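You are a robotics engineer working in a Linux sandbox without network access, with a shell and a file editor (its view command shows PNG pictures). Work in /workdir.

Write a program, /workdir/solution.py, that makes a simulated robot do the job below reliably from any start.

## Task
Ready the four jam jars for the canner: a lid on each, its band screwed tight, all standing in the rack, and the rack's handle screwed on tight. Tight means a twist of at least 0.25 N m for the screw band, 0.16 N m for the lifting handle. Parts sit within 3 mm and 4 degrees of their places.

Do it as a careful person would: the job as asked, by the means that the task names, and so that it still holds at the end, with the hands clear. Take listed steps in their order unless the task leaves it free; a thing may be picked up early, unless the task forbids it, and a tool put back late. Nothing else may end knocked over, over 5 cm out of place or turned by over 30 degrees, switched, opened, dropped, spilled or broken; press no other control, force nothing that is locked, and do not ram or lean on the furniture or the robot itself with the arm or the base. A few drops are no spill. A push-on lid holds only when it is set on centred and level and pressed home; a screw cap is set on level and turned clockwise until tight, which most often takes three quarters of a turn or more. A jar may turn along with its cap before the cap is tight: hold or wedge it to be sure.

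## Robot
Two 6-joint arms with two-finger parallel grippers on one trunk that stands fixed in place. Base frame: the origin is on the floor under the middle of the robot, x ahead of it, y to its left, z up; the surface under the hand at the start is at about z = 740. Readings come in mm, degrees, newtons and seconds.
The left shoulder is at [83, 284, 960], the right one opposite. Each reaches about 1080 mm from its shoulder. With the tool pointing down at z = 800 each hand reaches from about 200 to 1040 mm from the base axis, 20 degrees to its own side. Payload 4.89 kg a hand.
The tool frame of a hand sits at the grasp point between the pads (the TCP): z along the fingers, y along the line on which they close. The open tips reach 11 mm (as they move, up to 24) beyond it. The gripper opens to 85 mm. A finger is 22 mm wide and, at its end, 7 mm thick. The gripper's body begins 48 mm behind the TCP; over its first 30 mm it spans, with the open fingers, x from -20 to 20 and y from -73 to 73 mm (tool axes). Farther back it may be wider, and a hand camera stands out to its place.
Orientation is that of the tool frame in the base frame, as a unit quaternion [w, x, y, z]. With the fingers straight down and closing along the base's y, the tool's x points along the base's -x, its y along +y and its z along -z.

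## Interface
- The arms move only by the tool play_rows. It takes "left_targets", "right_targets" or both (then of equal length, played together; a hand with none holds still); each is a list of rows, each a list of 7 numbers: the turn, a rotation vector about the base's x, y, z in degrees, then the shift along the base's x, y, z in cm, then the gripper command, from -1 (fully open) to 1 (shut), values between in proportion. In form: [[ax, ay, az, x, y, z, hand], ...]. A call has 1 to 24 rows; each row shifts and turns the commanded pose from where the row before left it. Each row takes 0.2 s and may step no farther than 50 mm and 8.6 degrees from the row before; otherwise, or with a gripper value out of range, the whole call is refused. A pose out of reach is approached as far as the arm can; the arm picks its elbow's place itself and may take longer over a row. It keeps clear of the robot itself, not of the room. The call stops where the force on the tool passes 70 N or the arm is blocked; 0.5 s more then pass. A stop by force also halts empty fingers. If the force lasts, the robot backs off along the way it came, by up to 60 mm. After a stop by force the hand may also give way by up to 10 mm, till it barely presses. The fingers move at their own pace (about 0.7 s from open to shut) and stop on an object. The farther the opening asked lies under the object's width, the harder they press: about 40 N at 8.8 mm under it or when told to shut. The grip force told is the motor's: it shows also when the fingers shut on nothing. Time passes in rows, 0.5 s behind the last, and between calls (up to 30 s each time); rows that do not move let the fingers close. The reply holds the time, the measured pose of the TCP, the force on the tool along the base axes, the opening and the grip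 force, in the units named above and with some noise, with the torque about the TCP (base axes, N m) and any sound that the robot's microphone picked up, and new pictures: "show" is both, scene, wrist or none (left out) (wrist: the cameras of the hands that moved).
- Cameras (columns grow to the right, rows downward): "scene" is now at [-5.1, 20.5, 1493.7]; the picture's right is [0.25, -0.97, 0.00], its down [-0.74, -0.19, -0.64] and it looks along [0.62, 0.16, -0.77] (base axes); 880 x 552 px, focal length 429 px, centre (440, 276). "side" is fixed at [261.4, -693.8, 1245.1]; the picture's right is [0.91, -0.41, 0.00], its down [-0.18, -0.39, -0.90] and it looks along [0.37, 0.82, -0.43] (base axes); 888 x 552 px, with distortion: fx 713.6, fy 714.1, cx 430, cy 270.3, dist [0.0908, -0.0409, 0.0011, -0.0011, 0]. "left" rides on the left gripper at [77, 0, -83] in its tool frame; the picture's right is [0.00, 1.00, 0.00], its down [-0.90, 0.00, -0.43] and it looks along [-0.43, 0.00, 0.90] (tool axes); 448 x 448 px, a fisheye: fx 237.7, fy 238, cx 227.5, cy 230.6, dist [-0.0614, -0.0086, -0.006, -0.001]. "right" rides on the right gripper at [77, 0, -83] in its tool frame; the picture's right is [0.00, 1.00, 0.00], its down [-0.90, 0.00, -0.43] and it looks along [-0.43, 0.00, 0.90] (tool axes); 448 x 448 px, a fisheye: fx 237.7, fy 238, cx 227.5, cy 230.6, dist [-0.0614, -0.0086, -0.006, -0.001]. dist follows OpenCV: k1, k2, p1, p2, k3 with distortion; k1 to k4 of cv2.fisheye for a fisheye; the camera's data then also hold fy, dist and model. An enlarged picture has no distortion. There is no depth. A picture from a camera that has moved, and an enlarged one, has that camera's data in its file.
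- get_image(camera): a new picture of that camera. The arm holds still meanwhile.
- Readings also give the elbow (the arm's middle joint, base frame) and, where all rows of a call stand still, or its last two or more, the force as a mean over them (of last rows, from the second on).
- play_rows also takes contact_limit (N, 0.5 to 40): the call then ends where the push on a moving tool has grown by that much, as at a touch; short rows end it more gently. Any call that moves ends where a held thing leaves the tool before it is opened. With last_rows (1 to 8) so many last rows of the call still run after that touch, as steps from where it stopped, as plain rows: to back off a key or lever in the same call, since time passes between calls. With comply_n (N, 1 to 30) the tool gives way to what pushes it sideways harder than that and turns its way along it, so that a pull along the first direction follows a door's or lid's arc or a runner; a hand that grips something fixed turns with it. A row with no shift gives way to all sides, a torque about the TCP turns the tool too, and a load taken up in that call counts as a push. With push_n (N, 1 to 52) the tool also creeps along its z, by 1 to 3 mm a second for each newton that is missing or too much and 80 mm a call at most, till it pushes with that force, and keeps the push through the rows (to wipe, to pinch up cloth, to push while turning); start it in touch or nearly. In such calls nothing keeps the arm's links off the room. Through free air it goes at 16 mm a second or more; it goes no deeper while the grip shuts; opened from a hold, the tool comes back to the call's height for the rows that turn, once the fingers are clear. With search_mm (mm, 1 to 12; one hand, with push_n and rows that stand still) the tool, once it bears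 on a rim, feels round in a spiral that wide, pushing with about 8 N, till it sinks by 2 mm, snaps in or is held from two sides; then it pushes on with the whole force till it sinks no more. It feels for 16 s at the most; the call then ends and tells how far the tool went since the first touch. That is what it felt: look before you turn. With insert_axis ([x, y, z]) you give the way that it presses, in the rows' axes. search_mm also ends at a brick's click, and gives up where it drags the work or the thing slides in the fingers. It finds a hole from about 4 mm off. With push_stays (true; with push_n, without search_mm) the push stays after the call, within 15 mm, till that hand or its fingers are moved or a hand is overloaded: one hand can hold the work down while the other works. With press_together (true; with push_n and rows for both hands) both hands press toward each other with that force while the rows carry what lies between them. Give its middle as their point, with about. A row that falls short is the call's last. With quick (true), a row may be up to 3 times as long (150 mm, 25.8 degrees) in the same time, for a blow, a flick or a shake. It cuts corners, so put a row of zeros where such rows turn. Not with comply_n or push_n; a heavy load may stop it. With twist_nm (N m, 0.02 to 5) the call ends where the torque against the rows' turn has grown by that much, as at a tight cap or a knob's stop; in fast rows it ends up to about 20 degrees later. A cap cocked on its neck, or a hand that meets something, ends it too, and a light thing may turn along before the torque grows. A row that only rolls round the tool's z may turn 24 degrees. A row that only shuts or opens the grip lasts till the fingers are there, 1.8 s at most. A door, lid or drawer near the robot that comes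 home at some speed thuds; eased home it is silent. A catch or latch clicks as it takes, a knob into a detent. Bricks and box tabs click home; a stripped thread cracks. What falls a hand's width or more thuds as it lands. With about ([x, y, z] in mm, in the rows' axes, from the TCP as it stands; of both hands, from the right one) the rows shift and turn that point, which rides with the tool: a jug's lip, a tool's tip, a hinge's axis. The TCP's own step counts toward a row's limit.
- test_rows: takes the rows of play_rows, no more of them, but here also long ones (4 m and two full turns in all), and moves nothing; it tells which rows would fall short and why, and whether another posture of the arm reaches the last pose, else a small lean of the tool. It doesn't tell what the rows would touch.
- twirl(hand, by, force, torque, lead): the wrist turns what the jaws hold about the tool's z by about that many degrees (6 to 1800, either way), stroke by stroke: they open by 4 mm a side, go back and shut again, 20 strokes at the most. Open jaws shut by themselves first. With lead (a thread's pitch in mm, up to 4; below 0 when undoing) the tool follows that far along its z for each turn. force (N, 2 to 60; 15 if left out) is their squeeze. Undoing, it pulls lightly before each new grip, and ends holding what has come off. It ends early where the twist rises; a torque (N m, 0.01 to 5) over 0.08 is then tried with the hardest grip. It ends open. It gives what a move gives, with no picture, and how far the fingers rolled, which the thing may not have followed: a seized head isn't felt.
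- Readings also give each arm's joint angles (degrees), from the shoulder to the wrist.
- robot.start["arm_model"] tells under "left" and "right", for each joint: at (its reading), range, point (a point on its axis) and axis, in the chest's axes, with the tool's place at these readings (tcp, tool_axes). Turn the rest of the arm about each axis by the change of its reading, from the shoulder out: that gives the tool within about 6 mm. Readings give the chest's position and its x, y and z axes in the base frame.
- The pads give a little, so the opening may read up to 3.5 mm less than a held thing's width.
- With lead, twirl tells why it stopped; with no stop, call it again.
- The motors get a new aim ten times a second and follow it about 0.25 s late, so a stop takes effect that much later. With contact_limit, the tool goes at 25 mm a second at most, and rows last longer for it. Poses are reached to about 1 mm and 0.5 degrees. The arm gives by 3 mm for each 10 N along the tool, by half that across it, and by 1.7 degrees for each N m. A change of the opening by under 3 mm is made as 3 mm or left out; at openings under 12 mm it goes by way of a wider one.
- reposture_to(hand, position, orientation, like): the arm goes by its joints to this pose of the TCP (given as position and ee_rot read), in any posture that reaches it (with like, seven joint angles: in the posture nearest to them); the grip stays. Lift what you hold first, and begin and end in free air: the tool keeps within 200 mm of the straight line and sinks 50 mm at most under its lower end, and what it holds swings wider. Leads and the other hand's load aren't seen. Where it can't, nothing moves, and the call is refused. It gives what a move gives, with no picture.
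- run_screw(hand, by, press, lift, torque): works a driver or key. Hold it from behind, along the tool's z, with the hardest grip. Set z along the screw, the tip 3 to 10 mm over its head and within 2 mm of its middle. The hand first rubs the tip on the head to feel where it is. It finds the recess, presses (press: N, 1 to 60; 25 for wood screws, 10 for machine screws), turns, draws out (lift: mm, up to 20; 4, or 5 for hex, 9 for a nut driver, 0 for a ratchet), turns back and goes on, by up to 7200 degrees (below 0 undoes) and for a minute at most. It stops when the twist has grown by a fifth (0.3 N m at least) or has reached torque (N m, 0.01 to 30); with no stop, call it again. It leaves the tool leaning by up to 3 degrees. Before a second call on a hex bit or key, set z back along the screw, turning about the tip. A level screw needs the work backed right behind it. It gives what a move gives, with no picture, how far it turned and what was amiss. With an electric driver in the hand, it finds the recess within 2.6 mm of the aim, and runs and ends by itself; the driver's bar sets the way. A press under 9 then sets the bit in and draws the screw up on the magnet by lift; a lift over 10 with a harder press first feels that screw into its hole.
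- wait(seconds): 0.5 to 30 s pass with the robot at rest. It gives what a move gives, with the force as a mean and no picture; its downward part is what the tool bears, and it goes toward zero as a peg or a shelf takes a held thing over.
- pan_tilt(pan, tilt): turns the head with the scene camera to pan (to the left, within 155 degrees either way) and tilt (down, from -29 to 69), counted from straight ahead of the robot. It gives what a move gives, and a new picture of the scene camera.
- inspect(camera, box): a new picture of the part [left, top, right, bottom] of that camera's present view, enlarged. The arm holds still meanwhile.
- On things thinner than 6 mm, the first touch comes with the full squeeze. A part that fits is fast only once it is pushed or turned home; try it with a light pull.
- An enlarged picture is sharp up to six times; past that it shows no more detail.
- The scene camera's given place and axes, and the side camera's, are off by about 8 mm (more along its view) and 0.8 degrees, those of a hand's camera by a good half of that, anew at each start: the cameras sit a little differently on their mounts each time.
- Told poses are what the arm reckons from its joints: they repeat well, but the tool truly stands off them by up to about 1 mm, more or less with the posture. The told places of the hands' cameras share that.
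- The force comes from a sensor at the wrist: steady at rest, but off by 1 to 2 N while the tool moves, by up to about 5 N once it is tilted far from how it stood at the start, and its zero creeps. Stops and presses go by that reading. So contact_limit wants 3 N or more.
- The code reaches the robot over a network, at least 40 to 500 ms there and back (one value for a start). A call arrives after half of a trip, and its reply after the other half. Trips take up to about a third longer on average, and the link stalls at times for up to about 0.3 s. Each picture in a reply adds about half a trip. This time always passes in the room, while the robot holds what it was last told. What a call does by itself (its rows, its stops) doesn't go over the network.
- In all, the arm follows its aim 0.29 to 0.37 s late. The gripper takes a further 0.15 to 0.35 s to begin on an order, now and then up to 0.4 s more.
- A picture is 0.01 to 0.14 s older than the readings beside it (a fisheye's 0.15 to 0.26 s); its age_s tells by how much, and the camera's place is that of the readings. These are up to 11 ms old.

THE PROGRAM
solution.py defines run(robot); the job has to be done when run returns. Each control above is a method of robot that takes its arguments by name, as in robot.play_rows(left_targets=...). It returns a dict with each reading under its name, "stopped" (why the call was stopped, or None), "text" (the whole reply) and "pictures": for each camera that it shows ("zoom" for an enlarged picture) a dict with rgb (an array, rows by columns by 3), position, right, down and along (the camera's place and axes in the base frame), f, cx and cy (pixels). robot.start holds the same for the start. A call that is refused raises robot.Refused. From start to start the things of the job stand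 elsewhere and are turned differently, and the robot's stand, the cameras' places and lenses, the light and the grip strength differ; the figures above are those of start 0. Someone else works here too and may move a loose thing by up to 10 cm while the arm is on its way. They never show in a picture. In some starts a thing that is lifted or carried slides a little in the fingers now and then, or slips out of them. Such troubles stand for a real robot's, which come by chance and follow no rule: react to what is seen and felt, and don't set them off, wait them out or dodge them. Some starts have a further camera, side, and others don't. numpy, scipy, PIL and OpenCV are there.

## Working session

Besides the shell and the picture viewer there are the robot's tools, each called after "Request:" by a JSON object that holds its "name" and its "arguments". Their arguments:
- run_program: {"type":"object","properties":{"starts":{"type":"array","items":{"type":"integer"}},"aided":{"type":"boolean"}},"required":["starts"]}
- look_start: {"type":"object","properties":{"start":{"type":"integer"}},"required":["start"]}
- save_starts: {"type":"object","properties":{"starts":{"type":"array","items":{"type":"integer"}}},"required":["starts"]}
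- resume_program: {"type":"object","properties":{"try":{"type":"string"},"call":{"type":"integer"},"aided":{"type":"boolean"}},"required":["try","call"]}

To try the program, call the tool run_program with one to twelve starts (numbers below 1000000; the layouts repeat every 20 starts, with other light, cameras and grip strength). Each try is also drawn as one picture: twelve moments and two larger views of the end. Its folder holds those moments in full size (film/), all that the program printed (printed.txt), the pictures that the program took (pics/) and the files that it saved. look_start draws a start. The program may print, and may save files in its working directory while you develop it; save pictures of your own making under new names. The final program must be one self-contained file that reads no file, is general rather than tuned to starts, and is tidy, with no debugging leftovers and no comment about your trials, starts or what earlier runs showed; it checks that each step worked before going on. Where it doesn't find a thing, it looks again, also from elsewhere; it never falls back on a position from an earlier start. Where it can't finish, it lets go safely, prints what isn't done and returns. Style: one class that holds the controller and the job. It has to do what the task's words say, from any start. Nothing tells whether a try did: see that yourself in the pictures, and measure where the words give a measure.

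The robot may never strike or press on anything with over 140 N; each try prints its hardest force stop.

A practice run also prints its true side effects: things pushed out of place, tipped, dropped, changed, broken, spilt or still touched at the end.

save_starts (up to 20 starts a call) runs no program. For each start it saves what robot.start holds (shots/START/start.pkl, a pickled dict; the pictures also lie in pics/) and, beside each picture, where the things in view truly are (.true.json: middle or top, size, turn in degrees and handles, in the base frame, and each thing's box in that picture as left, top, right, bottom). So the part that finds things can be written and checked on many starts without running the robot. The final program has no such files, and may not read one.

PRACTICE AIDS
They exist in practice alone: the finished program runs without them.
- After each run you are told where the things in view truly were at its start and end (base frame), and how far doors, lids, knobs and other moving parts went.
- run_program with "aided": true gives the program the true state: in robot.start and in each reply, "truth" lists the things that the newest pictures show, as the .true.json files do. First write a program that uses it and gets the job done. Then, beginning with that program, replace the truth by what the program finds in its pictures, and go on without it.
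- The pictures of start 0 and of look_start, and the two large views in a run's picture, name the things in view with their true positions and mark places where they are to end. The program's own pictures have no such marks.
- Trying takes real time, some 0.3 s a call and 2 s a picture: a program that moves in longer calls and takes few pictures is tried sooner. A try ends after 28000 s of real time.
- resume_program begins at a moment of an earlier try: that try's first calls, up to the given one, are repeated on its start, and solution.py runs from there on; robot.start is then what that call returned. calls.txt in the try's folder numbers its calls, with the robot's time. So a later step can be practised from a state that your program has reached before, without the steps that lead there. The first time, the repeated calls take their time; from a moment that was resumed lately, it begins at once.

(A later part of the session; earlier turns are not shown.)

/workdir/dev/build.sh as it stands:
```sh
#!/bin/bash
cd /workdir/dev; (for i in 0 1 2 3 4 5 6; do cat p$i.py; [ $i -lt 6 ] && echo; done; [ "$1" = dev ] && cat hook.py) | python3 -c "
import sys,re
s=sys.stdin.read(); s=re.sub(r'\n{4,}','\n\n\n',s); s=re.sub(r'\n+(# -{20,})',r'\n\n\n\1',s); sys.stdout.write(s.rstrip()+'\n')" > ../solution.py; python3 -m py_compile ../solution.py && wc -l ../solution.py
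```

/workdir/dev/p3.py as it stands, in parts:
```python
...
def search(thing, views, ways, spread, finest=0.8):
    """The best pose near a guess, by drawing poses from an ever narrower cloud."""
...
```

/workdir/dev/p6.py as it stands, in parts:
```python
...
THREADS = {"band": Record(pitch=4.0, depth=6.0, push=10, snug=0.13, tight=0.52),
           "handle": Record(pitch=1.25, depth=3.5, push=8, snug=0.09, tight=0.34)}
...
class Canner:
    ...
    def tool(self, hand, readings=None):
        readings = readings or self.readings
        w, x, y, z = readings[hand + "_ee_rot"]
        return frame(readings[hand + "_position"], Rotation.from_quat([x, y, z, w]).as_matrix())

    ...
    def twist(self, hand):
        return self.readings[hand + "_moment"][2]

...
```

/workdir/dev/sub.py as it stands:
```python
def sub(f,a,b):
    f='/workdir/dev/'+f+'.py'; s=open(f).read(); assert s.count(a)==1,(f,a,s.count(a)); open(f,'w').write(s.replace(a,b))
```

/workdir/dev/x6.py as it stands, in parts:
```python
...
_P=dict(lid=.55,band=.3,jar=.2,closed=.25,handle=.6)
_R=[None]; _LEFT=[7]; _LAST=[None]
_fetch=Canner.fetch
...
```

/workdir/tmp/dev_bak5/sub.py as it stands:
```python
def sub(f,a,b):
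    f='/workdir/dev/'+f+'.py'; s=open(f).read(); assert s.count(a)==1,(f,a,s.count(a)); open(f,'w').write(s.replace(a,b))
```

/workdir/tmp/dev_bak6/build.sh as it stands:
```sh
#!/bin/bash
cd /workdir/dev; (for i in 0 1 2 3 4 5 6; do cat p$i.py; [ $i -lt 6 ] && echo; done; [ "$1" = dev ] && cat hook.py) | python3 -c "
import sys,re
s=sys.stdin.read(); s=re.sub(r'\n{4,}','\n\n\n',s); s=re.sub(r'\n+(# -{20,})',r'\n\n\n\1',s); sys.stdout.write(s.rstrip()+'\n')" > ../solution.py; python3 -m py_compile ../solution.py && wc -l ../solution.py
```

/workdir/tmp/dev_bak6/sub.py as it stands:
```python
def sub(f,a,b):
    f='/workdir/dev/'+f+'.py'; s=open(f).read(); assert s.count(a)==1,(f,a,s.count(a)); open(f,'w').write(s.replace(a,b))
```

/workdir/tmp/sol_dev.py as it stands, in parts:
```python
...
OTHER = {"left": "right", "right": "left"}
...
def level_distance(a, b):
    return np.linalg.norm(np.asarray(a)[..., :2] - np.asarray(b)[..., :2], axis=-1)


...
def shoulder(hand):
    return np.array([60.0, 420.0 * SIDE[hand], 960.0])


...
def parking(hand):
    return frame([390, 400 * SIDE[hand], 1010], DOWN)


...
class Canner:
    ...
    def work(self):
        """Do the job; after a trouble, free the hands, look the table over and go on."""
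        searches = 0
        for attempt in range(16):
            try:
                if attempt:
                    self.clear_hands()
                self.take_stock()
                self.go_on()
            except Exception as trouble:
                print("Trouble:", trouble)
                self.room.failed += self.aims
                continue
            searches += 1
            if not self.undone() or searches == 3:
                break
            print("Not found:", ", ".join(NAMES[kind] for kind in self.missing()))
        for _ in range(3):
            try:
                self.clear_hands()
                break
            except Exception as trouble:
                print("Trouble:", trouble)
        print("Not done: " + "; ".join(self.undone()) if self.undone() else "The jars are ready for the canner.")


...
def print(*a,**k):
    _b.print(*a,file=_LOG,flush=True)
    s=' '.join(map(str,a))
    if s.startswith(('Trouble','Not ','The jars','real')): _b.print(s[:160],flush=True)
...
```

```bash
cd /workdir; awk '/TIGHTEN/{n++} n==1' runs/026_start240/log.txt | head -150 | cut -c1-110 | awk 'NR<22 || NR%3==0'; ls runs/026_start240 | head -20
```

```text
 299 #158 TIGHTEN 
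 304 #160   look l banded[307.9  -3.5 781. ] t0 s1.26 d [-0.1 -0.6  0. ] n1  ERR[ 0.9  0.5 -0. ]/t0
 316 #167   grip l w 56.0 tilt 81 off [-0.4  0.3  0.1] F [3.7, -2.7, 2.9]
 323 #170   look r band[306.3  -3.8 824.7] t0 s1.69 d [-1.6 -0.3 -1.3] n1  ERR[-0.7  0.2 -1.3]/t0
 333 #177   grip r w 56.0 tilt 0 off [ 0.5  0.2 -0.5] F [-1.0, -1.0, 1.6]
 345 #179     turn -295 roll 128 M 0.05 p [306.7  -3.9 836.2] F [3.0, -0.7, 10.2] 
 361 #185     turn -205 roll 38 M 0.03 p [306.9  -3.3 834.1] F [0.1, -1.3, 7.4] 
 365 #186     turn -90 roll 83 M -0.19 p [306.9  -3.8 833.5] F [-0.6, -1.4, 2.1] stop
 366 #187     turn -2 roll 84 M 0.16 p [307.1  -3.6 833.2] F [-2.2, -3.3, 13.2] 
 367 #188     turn -1 roll 85 M 0.19 p [307.1  -3.5 833.2] F [-2.1, -2.3, 10.9] 
 368 #189     turn -1 roll 86 M 0.24 p [307.1  -3.5 833.1] F [-2.4, -2.5, 11.1] 
 369 #190     turn -1 roll 87 M 0.3 p [307.1  -3.5 833.1] F [-1.7, -2.4, 7.8] 
 370 #191     turn -1 roll 88 M 0.36 p [307.   -3.4 832.8] F [-1.8, -2.4, 9.6] 
 371 #192     turn -1 roll 89 M 0.41 p [307.   -3.4 832.6] F [-1.8, -2.1, 10.1] 
 372 #193     turn -1 roll 89 M 0.42 p [307.   -3.4 832.5] F [-1.7, -2.7, 10.5] 
 373 #194     turn -1 roll 91 M 0.42 p [306.9  -3.4 831.9] F [-1.1, -2.2, 8.0] 
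 374 #195     turn -1 roll 92 M 0.44 p [306.9  -3.4 831.4] F [-1.2, -2.8, 7.3] 
 375 #196     turn -1 roll 93 M 0.36 p [307.   -3.4 830.9] F [-1.9, -3.0, 9.5] 
 376 #197     turn -1 roll 94 M 0.36 p [307.   -3.4 830.5] F [-2.1, -3.0, 9.5] 
 377 #198     turn -1 roll 95 M 0.36 p [307.1  -3.5 830.4] F [-1.8, -2.6, 8.3] 
 378 #199     turn -1 roll 96 M 0.31 p [307.   -3.5 829.5] F [-2.2, -3.1, 9.0] 
 381 #202     turn -1 roll 99 M 0.31 p [307.3  -3.6 828.6] F [-2.3, 0.6, 7.5] 
 384 #205     turn -1 roll 102 M 0.27 p [307.1  -3.6 826.9] F [-1.1, -1.9, 7.4] 
 387 #208     turn -1 roll 105 M 0.12 p [307.1  -3.6 825.5] F [-2.0, -1.6, 9.4] 
 390 #211     turn -2 roll 111 M 0.22 p [307.4  -3.8 823. ] F [-1.7, -2.7, 10.5] 
 393 #214     turn -1 roll 113 M 0.41 p [307.3  -3.6 822.6] F [-1.5, 0.1, 8.6] 
 396 #217     turn -1 roll 116 M 0.42 p [307.3  -3.9 821.3] F [-2.3, 0.5, 8.5] 
 399 #220     turn -1 roll 120 M 0.34 p [307.3  -3.7 820.2] F [-1.2, -2.2, 8.1] 
 402 #223     turn -1 roll 122 M 0.39 p [307.5  -3.9 819.2] F [-2.3, 0.1, 8.5] 
 405 #226     turn -1 roll 125 M 0.47 p [307.1  -3.2 818.7] F [-1.8, 1.7, 7.8] 
 419 #234     turn -2 roll -163 M 0.07 p [307.2  -3.3 832.3] F [0.5, -2.7, 6.8] 
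 423 #237     turn -2 roll -158 M 0.36 p [307.4  -3.5 830.3] F [1.3, -2.3, 7.1] 
 426 #240     turn -1 roll -155 M 0.37 p [307.3  -3.5 829.2] F [0.9, -2.9, 9.4] 
 429 #243     turn -1 roll -152 M 0.29 p [307.1  -3.4 827.7] F [1.3, -2.5, 9.5] 
 432 #246     turn -1 roll -149 M 0.3 p [307.6  -3.4 826.2] F [-0.6, -3.0, 8.1] 
 434 #249     turn -1 roll -145 M 0.19 p [307.2  -3.4 825.3] F [1.2, -2.4, 9.6] 
 438 #252     turn -2 roll -140 M 0.07 p [307.5  -3.5 822.9] F [1.2, -1.6, 7.4] 
 442 #255     turn -2 roll -135 M 0.44 p [307.7  -3.5 820.4] F [-0.6, -2.2, 7.4] 
 444 #258     turn -1 roll -132 M 0.43 p [307.8  -3.6 820.2] F [1.1, -1.6, 8.2] 
 447 #261     turn -1 roll -129 M 0.4 p [307.6  -3.7 820. ] F [-2.0, 0.1, 10.3] 
 450 #264     turn -1 roll -125 M 0.21 p [307.6  -3.9 819.4] F [1.6, -1.8, 7.6] 
 453 #267     turn -1 roll -122 M 0.28 p [307.5  -3.9 818.2] F [-1.0, 1.3, 7.6] 
 456 #270     turn -1 roll -118 M 0.11 p [307.3  -4.  816.1] F [2.1, -0.8, 8.7] 
 460 #273     turn -1 roll -115 M 0.38 p [307.3  -3.9 814.8] F [1.7, -1.1, 6.5] 
 463 #276     turn -1 roll -112 M 0.45 p [307.3  -3.9 813.9] F [1.2, -0.6, 8.8] 
 466 #279     turn -1 roll -109 M 0.3 p [307.5  -4.2 812.5] F [-1.0, -2.3, 10.1] 
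 468 #282     turn -1 roll -105 M 0.3 p [307.1  -4.1 811.4] F [-1.2, 0.7, 7.3] 
 471 #285     turn -1 roll -102 M 0.21 p [307.5  -4.4 810.2] F [-0.6, 0.3, 8.8] 
 475 #288     turn -2 roll -98 M 0.29 p [307.4  -4.4 807.9] F [-0.9, 0.9, 7.6] 
 478 #291     turn -1 roll -95 M 0.35 p [307.3  -4.5 807. ] F [-1.4, 0.5, 10.7] 
 481 #294     turn -1 roll -91 M 0.26 p [307.1  -4.5 805.8] F [0.6, -1.3, 9.3] 
 484 #297     turn -1 roll -89 M 0.41 p [307.1  -4.4 805. ] F [0.4, 1.1, 10.1] 
 487 #300     turn -2 roll -84 M 0.27 p [307.1  -4.5 803.7] F [-1.0, 1.8, 8.0] 
 490 #303     turn -1 roll -82 M 0.36 p [307.3  -4.4 802.3] F [-1.2, 1.1, 7.7] 
 492 #306     turn -1 roll -79 M 0.37 p [307.2  -4.9 801.1] F [0.9, 1.9, 6.6] 
 495 #309     turn -1 roll -76 M 0.4 p [307.   -4.8 800. ] F [0.7, 1.7, 6.4] 
 498 #312     turn -1 roll -73 M 0.59 p [306.9  -4.6 799.6] F [0.3, 1.1, 10.3] 
 514 #321   look r closed[306.8  -3.1 781. ] t0 s1.66 d [0.1 0.1 0. ] n1  ERR[-0.2  0.9 -0. ]/t0
 529 #331   look r rack[682.9  74.2 740. ] t0 s1.70 d [ 0.7 -0.8  0. ] n1  ERR[-0.1  1.2  0. ]/t0
 541 #339   look r closed[636.9  30.  789. ] t0 s1.68 d [-0.2  0.1 -0. ] n1  ERR[-0.1  1.  -0. ]/t0
 564 #349   grip l w 55.7 tilt 0 off [-0.2  0.  -0. ] F [0.5, 0.4, 0.1]
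 581 #359   look l jar[307.5  -2.  781. ] t0 s1.42 d [-0.5  0.  -0. ] n1  ERR[-0.5  0.  -0. ]/t0
 600 #369   grip r w 48.4 tilt 0 off [-0.2  0.4  0. ] F [0.1, -0.1, -0.2]
 605 #374   load r lid slide [-0.2 -0.1  0.4] 0.0deg s0.85/0.89  ['0.89']  TRUE[-0.3 -0.1  0.4]/t1
calls.pkl
calls.txt
film
film.png
log.txt
meta.pkl
pics
printed.txt
solution.py
```

```bash
cd /workdir; python3 - <<'E'
import glob,re
for f in sorted(glob.glob('runs/02[0568]_*/log.txt')):
    seq=[]; out=[]
    for l in open(f):
        m=re.search(r'turn (-?\d+) roll (-?\d+) M (-?[\d.]+) p \[(.*?)\]',l)
        if m: seq.append((float(m[3]),float(m[4].split()[2])))
        elif seq and 'look' in l:
            out.append('%.0f/%d'%(seq[0][1]-min(s[1] for s in seq),sum(s[0]>.2 for s in seq))); seq=[]
    print(f[5:17],out)
E
awk '/FIT_HANDLE/{n++} n>=1' runs/026_start240/log.txt | grep turn | cut -c1-100 | tail -48
```

```text
020_start222 ['2/2', '4/2', '4/2', '8/10', '4/12']
020_start224 ['8/9', '4/3', '3/1', '2/1', '3/11']
020_start226 ['2/2', '4/3', '6/6', '4/1', '4/7']
020_start228 ['4/2', '7/4', '5/4', '7/3', '4/9']
020_start229 ['16/20', '12/12', '16/17', '9/3', '4/10']
020_start230 ['3/1', '3/3', '5/2', '4/2', '3/9']
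020_start231 ['7/4', '7/3', '4/1', '4/3', '3/10']
020_start232 ['6/4', '4/1', '12/12', '5/4', '5/15']
025_start213 ['7/4', '4/2', '3/3', '3/1', '3/11']
025_start214 ['3/2', '14/12', '11/11', '16/28', '3/9']
025_start215 ['4/2', '4/2', '4/1', '3/2', '4/7']
025_start216 ['3/2', '6/3', '6/7', '4/2', '2/7']
025_start219 ['3/2', '5/6', '3/5', '4/2', '4/10']
025_start225 ['4/1', '3/4', '4/3', '4/1', '3/8']
025_start227 ['5/2', '4/3', '4/3', '4/4', '3/8']
025_start237 ['3/2', '7/9', '4/1', '6/8', '3/8']
026_start240 ['37/99', '15/24', '13/21', '5/5', '7/24']
026_start241 ['6/8', '4/8', '5/10', '3/5', '3/16']
026_start243 ['11/25', '13/25', '17/31', '16/31', '4/18']
026_start245 ['10/7', '18/22', '3/4', '5/6', '6/26']
026_start246 ['4/6', '4/5', '2/3', '4/4', '3/17']
026_start250 ['8/20', '3/6', '3/4']
026_start252 ['3/8', '4/7', '6/10', '6/12', '4/19']
026_start258 ['4/6', '3/6', '5/5', '3/5', '3/16']
028_start260 ['4/4', '3/5', '3/5', '6/16']
028_start263 ['6/8', '4/5', '11/15', '5/6', '3/26']
028_start265 ['4/6']
028_start266 ['3/3', '7/17', '3/8']
028_start269 ['9/12', '7/2', '3/6', '12/22', '3/16']
028_start270 ['5/9', '2/7', '9/6', '17/29']
028_start272 ['37/131', '5/7']
028_start277 ['3/4', '3/4', '5/14']
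1370 #806     turn -83 roll -84 M 0.02 p [683.1  73.9 887.3] F [-1.6, -5.4, 8.6] 
1378 #808     turn -212 roll 8 M -0.15 p [683.3  73.9 886.9] F [0.0, -2.0, 0.2] stop
1380 #809     turn -2 roll 9 M 0.14 p [683.4  73.9 886.8] F [-2.2, -1.7, 9.2] 
1381 #810     turn -1 roll 10 M 0.16 p [683.4  73.9 886.8] F [-1.8, -2.4, 9.1] 
1382 #811     turn -1 roll 11 M 0.17 p [683.3  73.9 886.8] F [-1.7, -2.4, 9.0] 
1382 #812     turn -1 roll 12 M 0.17 p [683.3  73.8 886.8] F [-1.4, -1.8, 7.4] 
1384 #813     turn -1 roll 13 M 0.17 p [683.3  73.8 886.8] F [-1.1, -2.1, 9.5] 
1384 #814     turn -1 roll 14 M 0.18 p [683.4  73.9 886.8] F [-1.0, -2.0, 7.1] 
1386 #815     turn -1 roll 15 M 0.21 p [683.4  73.9 886.8] F [-1.5, -1.8, 7.4] 
1386 #816     turn -1 roll 16 M 0.2 p [683.4  73.9 886.8] F [-1.9, -1.9, 7.6] 
1387 #817     turn -1 roll 17 M 0.21 p [683.5  74.  886.5] F [-2.0, -1.9, 9.3] 
1388 #818     turn -1 roll 18 M 0.22 p [683.5  73.9 886.5] F [-1.1, -2.1, 7.8] 
1389 #819     turn -1 roll 19 M 0.26 p [683.5  73.9 886.5] F [-1.0, -1.8, 7.7] 
1390 #820     turn -1 roll 20 M 0.25 p [683.5  73.9 886.5] F [-1.6, -1.9, 7.6] 
1391 #821     turn -1 roll 21 M 0.24 p [683.6  74.  886.4] F [-1.4, -1.7, 7.1] 
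1392 #822     turn -1 roll 22 M 0.25 p [683.6  74.  886.4] F [-1.6, -2.2, 9.3] 
1393 #823     turn -1 roll 23 M 0.26 p [683.6  74.  886.4] F [-1.2, -1.8, 7.6] 
1394 #824     turn -1 roll 24 M 0.23 p [683.7  74.  886.3] F [-1.8, -2.5, 7.3] 
1395 #825     turn -1 roll 25 M 0.26 p [683.8  74.  886.3] F [-2.3, -2.6, 9.0] 
1396 #826     turn -1 roll 26 M 0.26 p [683.7  74.  886.3] F [-1.6, -2.4, 7.1] 
1397 #827     turn -1 roll 27 M 0.29 p [683.7  74.  886.3] F [-1.4, -2.1, 7.6] 
1398 #828     turn -1 roll 28 M 0.28 p [683.7  74.  886.2] F [-2.1, -2.5, 9.1] 
1399 #829     turn -1 roll 29 M 0.27 p [683.7  74.  886.2] F [-1.3, -2.3, 7.5] 
1400 #830     turn -1 roll 30 M 0.27 p [683.8  74.  886.2] F [-2.2, -2.3, 7.0] 
1401 #831     turn -1 roll 31 M 0.28 p [683.8  74.  886.2] F [-2.1, -2.7, 9.1] 
1402 #832     turn -1 roll 32 M 0.3 p [683.9  74.  886.1] F [-1.5, -2.5, 6.7] 
1403 #833     turn -1 roll 33 M 0.09 p [683.9  73.8 885.7] F [-1.3, -2.3, 8.0] 
1404 #834     turn -1 roll 34 M 0.2 p [684.   73.9 885.4] F [-1.2, -2.0, 7.1] 
1405 #835     turn -1 roll 35 M 0.22 p [684.   73.9 885.2] F [-1.4, -2.0, 7.0] 
1406 #836     turn -1 roll 36 M 0.19 p [683.9  73.8 885.1] F [-0.9, -1.8, 7.4] 
1407 #837     turn -1 roll 37 M 0.22 p [684.1  73.8 884.9] F [-1.6, -2.5, 6.5] 
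1408 #838     turn -1 roll 38 M 0.19 p [683.7  73.7 884.5] F [0.4, -1.4, 8.3] 
1409 #839     turn -1 roll 39 M 0.19 p [683.7  73.7 884.4] F [-1.3, -2.2, 7.4] 
1410 #840     turn -1 roll 40 M 0.16 p [683.9  73.6 884.3] F [-1.0, -1.4, 7.4] 
1411 #841     turn -1 roll 41 M 0.17 p [683.7  73.6 884.1] F [0.3, -0.7, 6.6] 
1412 #842     turn -1 roll 42 M 0.13 p [684.   73.7 883.8] F [1.0, -1.2, 8.7] 
1413 #843     turn -1 roll 43 M 0.13 p [684.   73.6 883.6] F [0.6, -1.3, 6.6] 
1414 #844     turn -1 roll 44 M 0.12 p [684.   73.6 883.4] F [0.6, -0.6, 8.3] 
1415 #845     turn -1 roll 45 M 0.09 p [684.2  73.6 883.3] F [-1.3, -1.5, 7.2] 
1416 #846     turn -1 roll 46 M 0.1 p [684.2  73.7 883.2] F [-0.6, -2.2, 7.3] 
1417 #847     turn -1 roll 47 M 0.11 p [683.9  73.7 883.1] F [1.3, -1.9, 6.4] 
1418 #848     turn -1 roll 48 M 0.14 p [684.2  73.7 882.9] F [-1.1, -2.4, 8.6] 
1419 #849     turn -1 roll 49 M 0.17 p [684.   73.7 882.8] F [-0.8, -1.6, 7.2] 
1420 #850     turn -1 roll 50 M 0.22 p [684.   73.7 882.7] F [-0.8, -1.7, 7.3] 
1421 #851     turn -1 roll 51 M 0.22 p [683.8  73.7 882.7] F [-1.8, -1.6, 8.4] 
1422 #852     turn -1 roll 52 M 0.25 p [683.8  73.6 882.6] F [1.5, -1.3, 6.5] 
1422 #853     turn -1 roll 53 M 0.29 p [683.9  73.6 882.4] F [-1.0, -1.6, 8.5] 
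1424 #854     turn -1 roll 54 M 0.33 p [683.6  73.6 882.3] F [0.8, -1.3, 6.8] 
```

```bash
cd /workdir; cat > /tmp/e.py <<'E'
import sys; sys.path.insert(0,'dev')
from sub import sub
sub('p6','snug=0.13, tight=0.52','snug=0.13, tight=0.48')
sub('p6','snug=0.09, tight=0.34','snug=0.09, tight=0.32')
sub('p6','''        thread, turned, snug = THREADS[part.kind], 0.0, False
''','''        thread, turned, snug, effort = THREADS[part.kind], 0.0, False, 0.0
''')
sub('p6','''            while left > 2 and twist < thread.tight:''','''            while left > 2 and effort < 1:''')
sub('p6','''                              push_n=thread.push, about=about)
                else:''','''                              push_n=thread.push / 2, about=about)
                else:''')
sub('p6','''                twist = self.twist(hand) - zero
''','''                twist = self.twist(hand) - zero
                # Where the pads slip before the full twist, a lesser one that lasts is enough.
                effort += 1 if twist >= thread.tight else 0.4 * max(twist / thread.tight - 0.6, 0)
''')
sub('p6','''            if twist >= thread.tight:
                return self.back_out''','''            if effort >= 1:
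                return self.back_out''')
sub('p6','''            now, far = self.tool(hand), level_distance(thing.centre, shoulder(hand))
''','''            now, far = self.tool(hand), level_distance(thing.centre, shoulder(hand))
            far += 2000 * (level_distance(thing.centre, parking(OTHER[hand]).place) < 200)
''')
E
python3 /tmp/e.py
cat dev/c14.py; (python3 dev/c14.py 101 102 105 106 107 109 > tmp/o1.txt & python3 dev/c14.py 110 111 112 117 118 123 > tmp/o2.txt; wait); cat tmp/o1.txt tmp/o2.txt | cut -c1-250
```

```text
exec(open('/workdir/dev/lib.py').read())
for s in [int(a) for a in sys.argv[1:]] or STARTS:
    log,T=load(s); V=survey_views(log,FIX[s]); room=map_room(V); t0=time.time()
    F=identify(V,room,dict(rack=1, closed=0, banded=0, lidded=0, jar=4, lid=4, band=4, handle=1),[]); o=[]
    for th in F:
        t=min((t for t in T if KIND.get(t['name'])==th.kind),key=lambda t:level_distance(th.centre,t['centre'])); d=th.centre-t['centre']+16*UP*(th.kind=='rack')
        tl=angle_between(th.axis,UP)*(th.kind!='rack')
        if np.linalg.norm(d)>5 or abs(tl-t['tilt'])>9: o.append('%s %.2f %s %d/%d'%(th.kind,th.score,d.round(),tl,t['tilt']))
    print(s,len(F),'%.0fs'%(time.time()-t0),o,flush=True)
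101 14 30s []
102 14 31s []
105 14 32s []
106 14 32s ['jar 1.49 [ 2.  3. -5.] 4/0', 'jar 1.38 [ 3.  1. -6.] 3/0', 'band 0.90 [ 0. -0.  1.] 9/0', 'handle 1.07 [ 2. -1. -5.] 0/0']
107 14 34s []
109 14 32s []
110 14 34s []
111 14 33s []
112 14 30s []
117 14 29s ['handle 0.99 [-0. -2. -5.] 0/0']
118 14 29s []
123 14 32s []
```

```bash
cd /workdir; sed -i 's/^_P=.*/_P=dict(lid=.3,band=.12,jar=.12,closed=.5,handle=.9)/; s/_LEFT=\[7\]/_LEFT=[8]/' dev/x6.py; dev/build.sh dev; cp solution.py tmp/sol_dev.py; cat tmp/sol_dev.py dev/x6.py | sed 's/for attempt in range(16)/for attempt in range(24)/' > solution.py
```

```text
1855 ../solution.py
```

Request:
{"name": "run_program", "arguments": {"starts": [280,282,283,285,286,287,290,292], "aided": true}}

```text
start 280: the program ran to its end; ended at 3496 s after 1871 calls; force stops 0; side effects: none; picture: runs/029_start280/film.png
truly, at the start (base frame, mm): canning rack middle [683.0, 73.0, 756.0], turned 179.0 degrees; jam jar middle [479.0, 579.0, 790.0], turned -28.0 degrees; jar lid middle [532.0, -135.0, 766.0], turned -90.0 degrees; jam jar middle [749.0, 424.0, 790.0], turned 97.0 degrees; jar lid middle [532.0, -225.0, 766.0], turned -90.0 degrees; jam jar middle [491.0, 266.0, 790.0], turned -162.0 degrees; jar lid middle [622.0, -135.0, 766.0], turned -90.0 degrees; jam jar middle [724.0, 549.0, 790.0], turned 29.0 degrees; jar lid middle [622.0, -225.0, 766.0], turned -90.0 degrees; screw band middle [554.0, 418.0, 758.0], turned 82.0 degrees; screw band middle [684.0, 221.0, 756.0], turned 45.0 degrees; screw band middle [455.0, -173.0, 757.0], turned -5.0 degrees; screw band middle [706.0, -185.0, 758.0], turned 53.0 degrees; lifting handle middle [686.0, -305.0, 810.0], turned -122.0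 degrees; jar board middle [617.0, 407.0, 744.0], turned -91.0 degrees; lid board middle [622.0, -225.0, 750.0], turned -90.0 degrees
truly, at the end (base frame, mm): canning rack middle [683.0, 74.0, 756.0], turned 179.0 degrees; jam jar middle [730.0, 118.0, 789.0], turned -73.0 degrees; jar lid middle [336.0, -136.0, 768.0], turned -20.0 degrees; jam jar middle [639.0, 120.0, 789.0], turned 138.0 degrees; jar lid middle [637.0, 28.0, 830.0], turned -77.0 degrees; jam jar middle [637.0, 29.0, 789.0], turned 137.0 degrees; jar lid middle [730.0, 118.0, 830.0], turned -39.0 degrees; jam jar middle [349.0, -97.0, 768.0], turned -20.0 degrees; jar lid middle [640.0, 120.0, 830.0], turned 41.0 degrees; screw band middle [637.0, 29.0, 828.0], turned 177.0 degrees; screw band middle [730.0, 118.0, 828.0], turned -140.0 degrees; screw band middle [639.0, 120.0, 828.0], turned -63.0 degrees; screw band middle [336.0, -134.0, 768.0], turned -20.0 degrees; lifting handle middle [686.0, -305.0, 810.0], turned -122.0 degrees; jar board middle [617.0, 407.0, 744.0], turned -91.0 degrees; yellow napkin middle [425.0, -686.0, 757.0], its own corners [[358.0, -604.0, 741.0], [319.0, -721.0, 741.0], [437.0, -771.0, 741.0], [548.0, -657.0, 744.0]], 36% lying open
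Trouble: test drop of the lid
Trouble: test drop of the closed
Trouble: the rack is not where it was
Trouble: test drop of the closed
Trouble: the rack is not where it was
Trouble: test drop of the closed
Trouble: test drop of the closed
Trouble: the left hand fell short
Trouble: the left hand fell short
Trouble: the left hand fell short
Trouble: the left hand fell short
Trouble: the left hand fell short
Trouble: the left hand fell short
Trouble: the left hand fell short
Trouble: the left hand fell short
Trouble: the left hand fell short
Trouble: the left hand fell short
Trouble: the left hand fell short
Trouble: the left hand fell short
Trouble: the left hand fell short
Trouble: the left hand fell short
Trouble: the left hand fell short
Trouble: the left hand fell short
Trouble: the left hand fell short
Not done: only 3 of the jars stand closed in the rack; the handle is not screwed on
real 3665 s, cpu 402, clock 3496, MB 434

start 282: the program ran to its end; ended at 1882 s after 942 calls; force stops 0; side effects: none; picture: runs/029_start282/film.png
truly, at the start (base frame, mm): canning rack middle [598.0, 112.0, 756.0], turned -15.0 degrees; jam jar middle [529.0, 430.0, 790.0], turned -115.0 degrees; jar lid middle [514.0, -141.0, 766.0], turned -78.0 degrees; jam jar middle [692.0, 559.0, 790.0], turned -108.0 degrees; jar lid middle [533.0, -229.0, 766.0], turned -78.0 degrees; jam jar middle [768.0, 555.0, 790.0], turned 179.0 degrees; jar lid middle [602.0, -122.0, 766.0], turned -78.0 degrees; jam jar middle [473.0, 576.0, 788.0], turned -69.0 degrees; jar lid middle [621.0, -210.0, 766.0], turned -78.0 degrees; screw band middle [614.0, 353.0, 758.0], turned 54.0 degrees; screw band middle [698.0, 283.0, 758.0], turned -77.0 degrees; screw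 band middle [670.0, -113.0, 758.0], turned 105.0 degrees; screw band middle [785.0, -164.0, 756.0], turned 111.0 degrees; lifting handle middle [669.0, -43.0, 810.0], turned -177.0 degrees; lid board middle [621.0, -210.0, 750.0], turned -78.0 degrees; jar board middle [662.0, 448.0, 744.0], turned -93.0 degrees
truly, at the end (base frame, mm): canning rack middle [598.0, 112.0, 756.0], turned -14.0 degrees; jam jar middle [542.0, 79.0, 789.0], turned -166.0 degrees; jar lid middle [543.0, 78.0, 830.0], turned -39.0 degrees; jam jar middle [653.0, 145.0, 789.0], turned 178.0 degrees; jar lid middle [566.0, 168.0, 830.0], turned 28.0 degrees; jam jar middle [631.0, 57.0, 789.0], turned 67.0 degrees; jar lid middle [653.0, 145.0, 830.0], turned -62.0 degrees; jam jar middle [566.0, 169.0, 789.0], turned -131.0 degrees; jar lid middle [632.0, 56.0, 830.0], turned -100.0 degrees; screw band middle [542.0, 79.0, 828.0], turned -172.0 degrees; screw band middle [631.0, 57.0, 828.0], turned -3.0 degrees; screw band middle [566.0, 169.0, 828.0], turned -65.0 degrees; screw band middle [653.0, 145.0, 828.0], turned -59.0 degrees; lifting handle middle [598.0, 112.0, 822.0], turned -105.0 degrees; yellow napkin middle [475.0, -636.0, 757.0], its own corners [[408.0, -554.0, 741.0], [369.0, -670.0, 741.0], [488.0, -721.0, 741.0], [598.0, -607.0, 744.0]], 36% lying open; jar board middle [662.0, 448.0, 744.0], turned -93.0 degrees
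Trouble: test drop of the lid
Trouble: test drop of the closed
Trouble: test drop of the closed
Trouble: test drop of the jar
Trouble: test drop of the closed
Trouble: test drop of the handle
The jars are ready for the canner.
real 2442 s, cpu 261, clock 1882, MB 437

start 283: the program ran to its end; ended at 1472 s after 801 calls; force stops 0; side effects: none; picture: runs/029_start283/film.png
truly, at the start (base frame, mm): canning rack middle [569.0, 178.0, 756.0], turned 90.0 degrees; jam jar middle [570.0, 326.0, 790.0], turned -100.0 degrees; jar lid middle [616.0, -41.0, 766.0], turned -87.0 degrees; jam jar middle [825.0, 411.0, 790.0], turned 163.0 degrees; jar lid middle [621.0, -131.0, 766.0], turned -87.0 degrees; jam jar middle [655.0, 335.0, 790.0], turned 124.0 degrees; jar lid middle [706.0, -35.0, 766.0], turned -87.0 degrees; jam jar middle [788.0, 577.0, 790.0], turned 74.0 degrees; jar lid middle [711.0, -125.0, 766.0], turned -87.0 degrees; screw band middle [686.0, 678.0, 756.0], turned 162.0 degrees; screw band middle [572.0, 482.0, 758.0], turned -8.0 degrees; screw band middle [584.0, -234.0, 758.0], turned -171.0 degrees; screw band middle [799.0, -26.0, 758.0], turned 122.0 degrees; lifting handle middle [819.0, -138.0, 810.0], turned 63.0 degrees; jar board middle [693.0, 497.0, 744.0], turned -86.0 degrees; lid board middle [711.0, -125.0, 750.0], turned -87.0 degrees
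truly, at the end (base frame, mm): canning rack middle [569.0, 178.0, 756.0], turned 90.0 degrees; jam jar middle [615.0, 133.0, 789.0], turned -144.0 degrees; jar lid middle [615.0, 134.0, 830.0], turned -72.0 degrees; jam jar middle [523.0, 223.0, 789.0], turned 147.0 degrees; jar lid middle [523.0, 223.0, 830.0], turned -41.0 degrees; jam jar middle [523.0, 133.0, 789.0], turned 94.0 degrees; jar lid middle [614.0, 223.0, 830.0], turned -74.0 degrees; jam jar middle [614.0, 223.0, 789.0], turned 14.0 degrees; jar lid middle [523.0, 132.0, 830.0], turned -42.0 degrees; screw band middle [614.0, 223.0, 828.0], turned -106.0 degrees; screw band middle [523.0, 223.0, 828.0], turned 112.0 degrees; screw band middle [615.0, 133.0, 828.0], turned 32.0 degrees; screw band middle [523.0, 133.0, 828.0], turned -37.0 degrees; lifting handle middle [569.0, 178.0, 822.0], turned 150.0 degrees; yellow napkin middle [525.0, -586.0, 757.0], its own corners [[458.0, -504.0, 741.0], [419.0, -621.0, 741.0], [537.0, -671.0, 741.0], [648.0, -557.0, 744.0]], 36% lying open; jar board middle [693.0, 497.0, 744.0], turned -86.0 degrees
Trouble: test drop of the jar
Trouble: test drop of the band
Trouble: test drop of the closed
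The jars are ready for the canner.
real 2130 s, cpu 225, clock 1472, MB 435

start 285: the program ran to its end; ended at 4200 s after 1802 calls; force stops 0; side effects: jj jar3 on the floor; jj band3 on the floor; jj lid2 broken; picture: runs/029_start285/film.png
truly, at the start (base frame, mm): canning rack middle [561.0, 129.0, 756.0], turned 85.0 degrees; jam jar middle [491.0, 552.0, 768.0], turned 88.0 degrees; jar lid middle [632.0, -85.0, 766.0], turned -90.0 degrees; jam jar middle [838.0, 454.0, 790.0], turned -23.0 degrees; jar lid middle [632.0, -175.0, 766.0], turned -90.0 degrees; jam jar middle [838.0, 556.0, 790.0], turned -114.0 degrees; jar lid middle [722.0, -85.0, 766.0], turned -90.0 degrees; jam jar middle [787.0, 215.0, 768.0], turned -178.0 degrees; jar lid middle [722.0, -175.0, 766.0], turned -90.0 degrees; screw band middle [704.0, 528.0, 758.0], turned 0.0 degrees; screw band middle [633.0, 399.0, 758.0], turned 151.0 degrees; screw band middle [574.0, -254.0, 758.0], turned -101.0 degrees; screw band middle [842.0, -130.0, 758.0], turned -97.0 degrees; lifting handle middle [668.0, -419.0, 754.0], turned 176.0 degrees; jar board middle [722.0, 455.0, 744.0], turned -90.0 degrees; lid board middle [722.0, -175.0, 750.0], turned -90.0 degrees
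truly, at the end (base frame, mm): canning rack middle [561.0, 129.0, 756.0], turned 85.0 degrees; jam jar middle [521.0, 179.0, 789.0], turned -144.0 degrees; jar lid middle [582.0, -65.0, 754.0], turned -79.0 degrees; jam jar middle [512.0, 87.0, 789.0], turned -69.0 degrees; jar lid middle [603.0, 79.0, 830.0], turned -62.0 degrees; jam jar middle [603.0, 80.0, 789.0], turned -177.0 degrees; jar lid middle [-10396.0, 5747.0, -59999.0], turned 8.0 degrees; jam jar middle [51.0, 276.0, 28.0], turned 53.0 degrees; jar lid middle [511.0, 87.0, 830.0], turned -46.0 degrees; screw band middle [512.0, 87.0, 828.0], turned 111.0 degrees; screw band middle [603.0, 80.0, 828.0], turned -84.0 degrees; screw band middle [574.0, -254.0, 758.0], turned -101.0 degrees; screw band middle [20.0, 300.0, 28.0], turned 53.0 degrees; lifting handle middle [668.0, -419.0, 754.0], turned 176.0 degrees; jar board middle [722.0, 455.0, 744.0], turned -90.0 degrees; yellow napkin middle [525.0, -636.0, 757.0], its own corners [[458.0, -554.0, 741.0], [419.0, -671.0, 741.0], [537.0, -721.0, 741.0], [648.0, -607.0, 744.0]], 36% lying open
Trouble: test drop of the jar
Trouble: test drop of the lid
Trouble: test drop of the closed
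Trouble: test drop of the lid
Trouble: test drop of the closed
Trouble: test drop of the closed
Trouble: the jar does not go into its ring
Trouble: test drop of the closed
Trouble: test drop of the closed
Trouble: the rack is not where it was
Trouble: the right hand has no free way
Trouble: the rack is not where it was
Trouble: the rack is not where it was
Trouble: the closed jar is not where it was
Trouble: the left hand closed to 51.3 mm, not 57
Trouble: the right hand met something on its way in
Trouble: the left hand closed to 51.3 mm, not 57
Trouble: the rack is not where it was
Trouble: the closed jar is not where it was
Not done: dev limit
real 4495 s, cpu 871, clock 4200, MB 433

start 286: the program ran to its end; ended at 2248 s after 1094 calls; force stops 0; side effects: none; picture: runs/029_start286/film.png
truly, at the start (base frame, mm): canning rack middle [812.0, 249.0, 756.0], turned 17.0 degrees; jam jar middle [761.0, 410.0, 790.0], turned -170.0 degrees; jar lid middle [782.0, 15.0, 766.0], turned -90.0 degrees; jam jar middle [826.0, 613.0, 790.0], turned 63.0 degrees; jar lid middle [782.0, -75.0, 766.0], turned -90.0 degrees; jam jar middle [796.0, 501.0, 790.0], turned -107.0 degrees; jar lid middle [872.0, 15.0, 766.0], turned -90.0 degrees; jam jar middle [909.0, 571.0, 790.0], turned -107.0 degrees; jar lid middle [872.0, -75.0, 766.0], turned -90.0 degrees; screw band middle [743.0, 716.0, 758.0], turned 86.0 degrees; screw band middle [990.0, 639.0, 758.0], turned -90.0 degrees; screw band middle [982.0, -120.0, 758.0], turned -16.0 degrees; screw band middle [703.0, -7.0, 756.0], turned 62.0 degrees; lifting handle middle [925.0, -221.0, 810.0], turned 56.0 degrees; lid board middle [872.0, -75.0, 750.0], turned -90.0 degrees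; jar board middle [862.0, 576.0, 744.0], turned -92.0 degrees
truly, at the end (base frame, mm): canning rack middle [812.0, 249.0, 756.0], turned 17.0 degrees; jam jar middle [782.0, 193.0, 789.0], turned 159.0 degrees; jar lid middle [781.0, 192.0, 830.0], turned -67.0 degrees; jam jar middle [869.0, 220.0, 789.0], turned 63.0 degrees; jar lid middle [841.0, 305.0, 830.0], turned -46.0 degrees; jam jar middle [841.0, 306.0, 789.0], turned -122.0 degrees; jar lid middle [870.0, 220.0, 830.0], turned -57.0 degrees; jam jar middle [755.0, 280.0, 789.0], turned -122.0 degrees; jar lid middle [755.0, 279.0, 830.0], turned -47.0 degrees; screw band middle [841.0, 306.0, 828.0], turned -131.0 degrees; screw band middle [782.0, 193.0, 828.0], turned 50.0 degrees; screw band middle [755.0, 280.0, 828.0], turned -175.0 degrees; screw band middle [869.0, 220.0, 828.0], turned -84.0 degrees; lifting handle middle [812.0, 249.0, 822.0], turned -91.0 degrees; yellow napkin middle [675.0, -536.0, 757.0], its own corners [[608.0, -454.0, 741.0], [569.0, -571.0, 741.0], [687.0, -621.0, 741.0], [798.0, -507.0, 744.0]], 36% lying open
Trouble: test drop of the lid
Trouble: test drop of the closed
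Trouble: test drop of the lid
Trouble: test drop of the closed
Trouble: test drop of the lid
Trouble: the jar does not stand upright
Trouble: test drop of the lid
Trouble: test drop of the handle
Trouble: test drop of the handle
The jars are ready for the canner.
real 2675 s, cpu 310, clock 2248, MB 434

start 287: the program ran to its end; ended at 2734 s after 1330 calls; force stops 0; side effects: none; picture: runs/029_start287/film.png
truly, at the start (base frame, mm): canning rack middle [737.0, 125.0, 756.0], turned -94.0 degrees; jam jar middle [590.0, 359.0, 786.0], turned 77.0 degrees; jar lid middle [669.0, -91.0, 766.0], turned -88.0 degrees; jam jar middle [792.0, 234.0, 784.0], turned -9.0 degrees; jar lid middle [671.0, -181.0, 766.0], turned -88.0 degrees; jam jar middle [878.0, 308.0, 790.0], turned 89.0 degrees; jar lid middle [759.0, -88.0, 766.0], turned -88.0 degrees; jam jar middle [802.0, 391.0, 790.0], turned -80.0 degrees; jar lid middle [761.0, -178.0, 766.0], turned -88.0 degrees; screw band middle [682.0, 486.0, 758.0], turned 33.0 degrees; screw band middle [768.0, 573.0, 758.0], turned -179.0 degrees; screw band middle [880.0, -82.0, 758.0], turned -72.0 degrees; screw band middle [647.0, -347.0, 758.0], turned -128.0 degrees; lifting handle middle [703.0, 44.0, 782.0], turned 53.0 degrees; jar board middle [772.0, 455.0, 744.0], turned -90.0 degrees; lid board middle [761.0, -178.0, 750.0], turned -88.0 degrees
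truly, at the end (base frame, mm): canning rack middle [736.0, 125.0, 756.0], turned -94.0 degrees; jam jar middle [780.0, 78.0, 789.0], turned 46.0 degrees; jar lid middle [688.0, 83.0, 830.0], turned -43.0 degrees; jam jar middle [784.0, 168.0, 789.0], turned 91.0 degrees; jar lid middle [783.0, 168.0, 830.0], turned -38.0 degrees; jam jar middle [694.0, 174.0, 789.0], turned 119.0 degrees; jar lid middle [695.0, 175.0, 830.0], turned 1.0 degrees; jam jar middle [688.0, 83.0, 789.0], turned -139.0 degrees; jar lid middle [779.0, 77.0, 830.0], turned -43.0 degrees; screw band middle [784.0, 168.0, 828.0], turned 179.0 degrees; screw band middle [694.0, 174.0, 828.0], turned 10.0 degrees; screw band middle [780.0, 78.0, 828.0], turned 144.0 degrees; screw band middle [688.0, 83.0, 828.0], turned 27.0 degrees; lifting handle middle [736.0, 125.0, 822.0], turned -93.0 degrees; yellow napkin middle [575.0, -636.0, 757.0], its own corners [[508.0, -554.0, 741.0], [469.0, -671.0, 741.0], [587.0, -721.0, 741.0], [698.0, -607.0, 744.0]], 36% lying open
Trouble: test drop of the jar
Trouble: test drop of the handle
Trouble: test drop of the band
Trouble: test drop of the closed
Trouble: test drop of the band
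Trouble: the right hand closed to 0.0 mm, not 57
Trouble: the jar does not go into its ring
Trouble: test drop of the handle
Trouble: test drop of the closed
Trouble: test drop of the handle
Trouble: the handle cannot be reached
The jars are ready for the canner.
real 3153 s, cpu 396, clock 2734, MB 436

start 290: the program ran to its end; ended at 1792 s after 999 calls; force stops 0; side effects: none; picture: runs/029_start290/film.png
truly, at the start (base frame, mm): canning rack middle [441.0, 125.0, 756.0], turned -43.0 degrees; jam jar middle [572.0, 315.0, 790.0], turned -70.0 degrees; jar lid middle [532.0, -135.0, 766.0], turned -90.0 degrees; jam jar middle [726.0, 558.0, 790.0], turned 93.0 degrees; jar lid middle [532.0, -225.0, 766.0], turned -90.0 degrees; jam jar middle [676.0, 387.0, 790.0], turned 52.0 degrees; jar lid middle [622.0, -135.0, 766.0], turned -90.0 degrees; jam jar middle [730.0, 203.0, 768.0], turned 177.0 degrees; jar lid middle [622.0, -225.0, 766.0], turned -90.0 degrees; screw band middle [648.0, 569.0, 758.0], turned -107.0 degrees; screw band middle [453.0, 554.0, 757.0], turned -1.0 degrees; screw band middle [514.0, -396.0, 758.0], turned -175.0 degrees; screw band middle [450.0, -241.0, 756.0], turned -145.0 degrees; lifting handle middle [593.0, -60.0, 810.0], turned 144.0 degrees; jar board middle [619.0, 442.0, 744.0], turned -90.0 degrees; lid board middle [622.0, -225.0, 750.0], turned -90.0 degrees
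truly, at the end (base frame, mm): canning rack middle [441.0, 125.0, 756.0], turned -43.0 degrees; jam jar middle [444.0, 61.0, 789.0], turned -106.0 degrees; jar lid middle [378.0, 122.0, 830.0], turned -51.0 degrees; jam jar middle [505.0, 127.0, 789.0], turned 63.0 degrees; jar lid middle [444.0, 61.0, 830.0], turned -51.0 degrees; jam jar middle [439.0, 189.0, 789.0], turned 14.0 degrees; jar lid middle [505.0, 127.0, 830.0], turned -61.0 degrees; jam jar middle [377.0, 122.0, 789.0], turned -176.0 degrees; jar lid middle [439.0, 189.0, 830.0], turned -9.0 degrees; screw band middle [505.0, 127.0, 828.0], turned -12.0 degrees; screw band middle [439.0, 189.0, 828.0], turned 129.0 degrees; screw band middle [444.0, 61.0, 828.0], turned 51.0 degrees; screw band middle [377.0, 122.0, 828.0], turned -157.0 degrees; lifting handle middle [441.0, 125.0, 822.0], turned -31.0 degrees; jar board middle [619.0, 442.0, 744.0], turned -90.0 degrees; yellow napkin middle [425.0, -686.0, 757.0], its own corners [[358.0, -604.0, 741.0], [319.0, -721.0, 741.0], [437.0, -771.0, 741.0], [548.0, -657.0, 744.0]], 36% lying open
Trouble: test drop of the closed
Trouble: test drop of the closed
Trouble: test drop of the band
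Trouble: the right hand fell short
Trouble: test drop of the lid
Trouble: test drop of the lid
Trouble: test drop of the band
Trouble: test drop of the closed
The jars are ready for the canner.
real 2369 s, cpu 269, clock 1792, MB 436

start 292: the program ran to its end; ended at 2445 s after 1297 calls; force stops 0; side effects: jj jar0 is still touched; jj band2 is still touched; picture: runs/029_start292/film.png
truly, at the start (base frame, mm): canning rack middle [624.0, 82.0, 756.0], turned -88.0 degrees; jam jar middle [587.0, 639.0, 768.0], turned 177.0 degrees; jar lid middle [504.0, -182.0, 766.0], turned -85.0 degrees; jam jar middle [555.0, 426.0, 790.0], turned -143.0 degrees; jar lid middle [511.0, -272.0, 766.0], turned -85.0 degrees; jam jar middle [548.0, 239.0, 790.0], turned -145.0 degrees; jar lid middle [593.0, -175.0, 766.0], turned -85.0 degrees; jam jar middle [440.0, 547.0, 786.0], turned -27.0 degrees; jar lid middle [601.0, -264.0, 766.0], turned -85.0 degrees; screw band middle [728.0, 368.0, 758.0], turned -125.0 degrees; screw band middle [698.0, 564.0, 758.0], turned -139.0 degrees; screw band middle [559.0, -91.0, 758.0], turned -152.0 degrees; screw band middle [753.0, -309.0, 758.0], turned 68.0 degrees; lifting handle middle [515.0, -366.0, 810.0], turned -131.0 degrees; lid board middle [601.0, -264.0, 750.0], turned -85.0 degrees; jar board middle [622.0, 405.0, 744.0], turned -90.0 degrees
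truly, at the end (base frame, mm): canning rack middle [624.0, 82.0, 756.0], turned -88.0 degrees; jam jar middle [188.0, -189.0, 766.0], turned -180.0 degrees; jar lid middle [669.0, 128.0, 830.0], turned -26.0 degrees; jam jar middle [579.0, 36.0, 789.0], turned 141.0 degrees; jar lid middle [579.0, 36.0, 830.0], turned -57.0 degrees; jam jar middle [669.0, 128.0, 789.0], turned -160.0 degrees; jar lid middle [188.0, -148.0, 766.0], turned 3.0 degrees; jam jar middle [577.0, 126.0, 789.0], turned -83.0 degrees; jar lid middle [577.0, 127.0, 830.0], turned -7.0 degrees; screw band middle [669.0, 128.0, 828.0], turned 33.0 degrees; screw band middle [577.0, 126.0, 828.0], turned -9.0 degrees; screw band middle [188.0, -150.0, 767.0], turned -180.0 degrees; screw band middle [579.0, 36.0, 828.0], turned -92.0 degrees; lifting handle middle [624.0, 82.0, 822.0], turned -33.0 degrees; jar board middle [622.0, 405.0, 744.0], turned -90.0 degrees; lid board middle [601.0, -264.0, 750.0], turned -85.0 degrees
Trouble: the lid slipped out of the right hand
Trouble: test drop of the lid
Trouble: test drop of the band
Trouble: test drop of the closed
Trouble: test drop of the lid
Trouble: test drop of the closed
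Trouble: test drop of the closed
Trouble: test drop of the closed
Trouble: the rack is not where it was
Trouble: test drop of the closed
Not found: closed jar
Not found: closed jar
Not done: only 3 of the jars stand closed in the rack
real 3139 s, cpu 439, clock 2445, MB 436
```

```bash
cd /workdir; cp tmp/sol_dev.py solution.py; grep -n -E "Trouble|RAISED|DROPPED|STOP|SOUND" runs/029_start280/log.txt | cut -c1-330 | head -32
```

```text
74: 419 #220    SOUND heard: thud
75: 421 #221 DROPPED lid at [374.2  13.8 880. ]
76: 421 #221 RAISED RuntimeError [('step', 1699), ('put_on', 1579), ('bring', 1491), ('hover', 1140), ('travel', 1127), ('_fo', 1883), ('_drop', 1878)] ['lid[ 622. -134.  766.] t0 s1.34', 'lid[ 621.9 -134.2  766. ] t0 s1.30', 'lid[ 621.9 -134.2  766. ] t0 s1.30']
77:Trouble: test drop of the lid
167: 876 #473    SOUND heard: thud
168: 879 #474 DROPPED closed at [752.9 -14.3 989.7]
169: 879 #474 RAISED RuntimeError [('step', 1693), ('to_rack', 1628), ('bring', 1491), ('hover', 1140), ('travel', 1127), ('_fo', 1883), ('_drop', 1878)] ['closed[308.   -1.9 781. ] t0 s1.61']
170:Trouble: test drop of the closed
184: 959 #516 RAISED RuntimeError [('step', 1693), ('to_rack', 1628), ('bring', 1492), ('look', 1205)] ['rack[682.6  76.  740. ] t0 s0.07', 'rack[682.6  76.  740. ] t0 s0.07']
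185:Trouble: the rack is not where it was
201:1051 #570 DROPPED closed at [354.6 153.7 823.8]
202:1051 #570 RAISED RuntimeError [('step', 1693), ('to_rack', 1628), ('bring', 1486), ('_f', 1867), ('_drop', 1878)] ['closed[305.6 154.  769.2] t91 s1.62', 'closed[305.1 154.3 769. ] t91 s1.62', 'closed[305.1 154.3 769. ] t91 s1.62']
203:Trouble: test drop of the closed
217:1133 #613 RAISED RuntimeError [('step', 1693), ('to_rack', 1628), ('bring', 1492), ('look', 1205)] ['rack[682.7  75.8 740. ] t0 s0.08', 'rack[682.7  75.8 740. ] t0 s0.08']
218:Trouble: the rack is not where it was
234:1276 #692 DROPPED closed at [623.7  98.9 929.8]
235:1276 #692 RAISED RuntimeError [('step', 1693), ('to_rack', 1628), ('bring', 1491), ('hover', 1140), ('travel', 1127), ('_fo', 1883), ('_drop', 1878)] ['closed[305.  153.6 769.5] t91 s1.65', 'closed[305.3 154.1 768.8] t91 s1.67', 'closed[305.3 154.1 768.7] t91 s1.68']
236:Trouble: test drop of the closed
294:1626 #883    SOUND heard: thud
295:1629 #884 DROPPED closed at [461.8  16.6 990. ]
296:1629 #884 RAISED RuntimeError [('step', 1693), ('to_rack', 1628), ('bring', 1491), ('hover', 1140), ('travel', 1127), ('_fo', 1883), ('_drop', 1878)] ['closed[307.9  -1.4 781. ] t0 s1.64']
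297:Trouble: test drop of the closed
306:1735 #939 RAISED RuntimeError [('step', 1693), ('to_rack', 1628), ('bring', 1486), ('_f', 1864), ('fetch', 1370), ('view_point', 1348), ('hover', 1140), ('travel', 1129)] ['closed[307.9  -1.4 781. ] t0 s1.64']
307:Trouble: the left hand fell short
316:1843 #997 RAISED RuntimeError [('step', 1693), ('to_rack', 1628), ('bring', 1486), ('_f', 1864), ('fetch', 1370), ('view_point', 1348), ('hover', 1140), ('travel', 1129)] ['closed[307.9  -1.4 781. ] t0 s1.64']
317:Trouble: the left hand fell short
326:1952 #1055 RAISED RuntimeError [('step', 1693), ('to_rack', 1628), ('bring', 1486), ('_f', 1864), ('fetch', 1370), ('view_point', 1348), ('hover', 1140), ('travel', 1129)] ['closed[307.9  -1.4 781. ] t0 s1.64']
327:Trouble: the left hand fell short
336:2061 #1113 RAISED RuntimeError [('step', 1693), ('to_rack', 1628), ('bring', 1486), ('_f', 1864), ('fetch', 1370), ('view_point', 1348), ('hover', 1140), ('travel', 1129)] ['closed[307.9  -1.4 781. ] t0 s1.64']
337:Trouble: the left hand fell short
346:2170 #1171 RAISED RuntimeError [('step', 1693), ('to_rack', 1628), ('bring', 1486), ('_f', 1864), ('fetch', 1370), ('view_point', 1348), ('hover', 1140), ('travel', 1129)] ['closed[307.9  -1.4 781. ] t0 s1.64']
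347:Trouble: the left hand fell short
```

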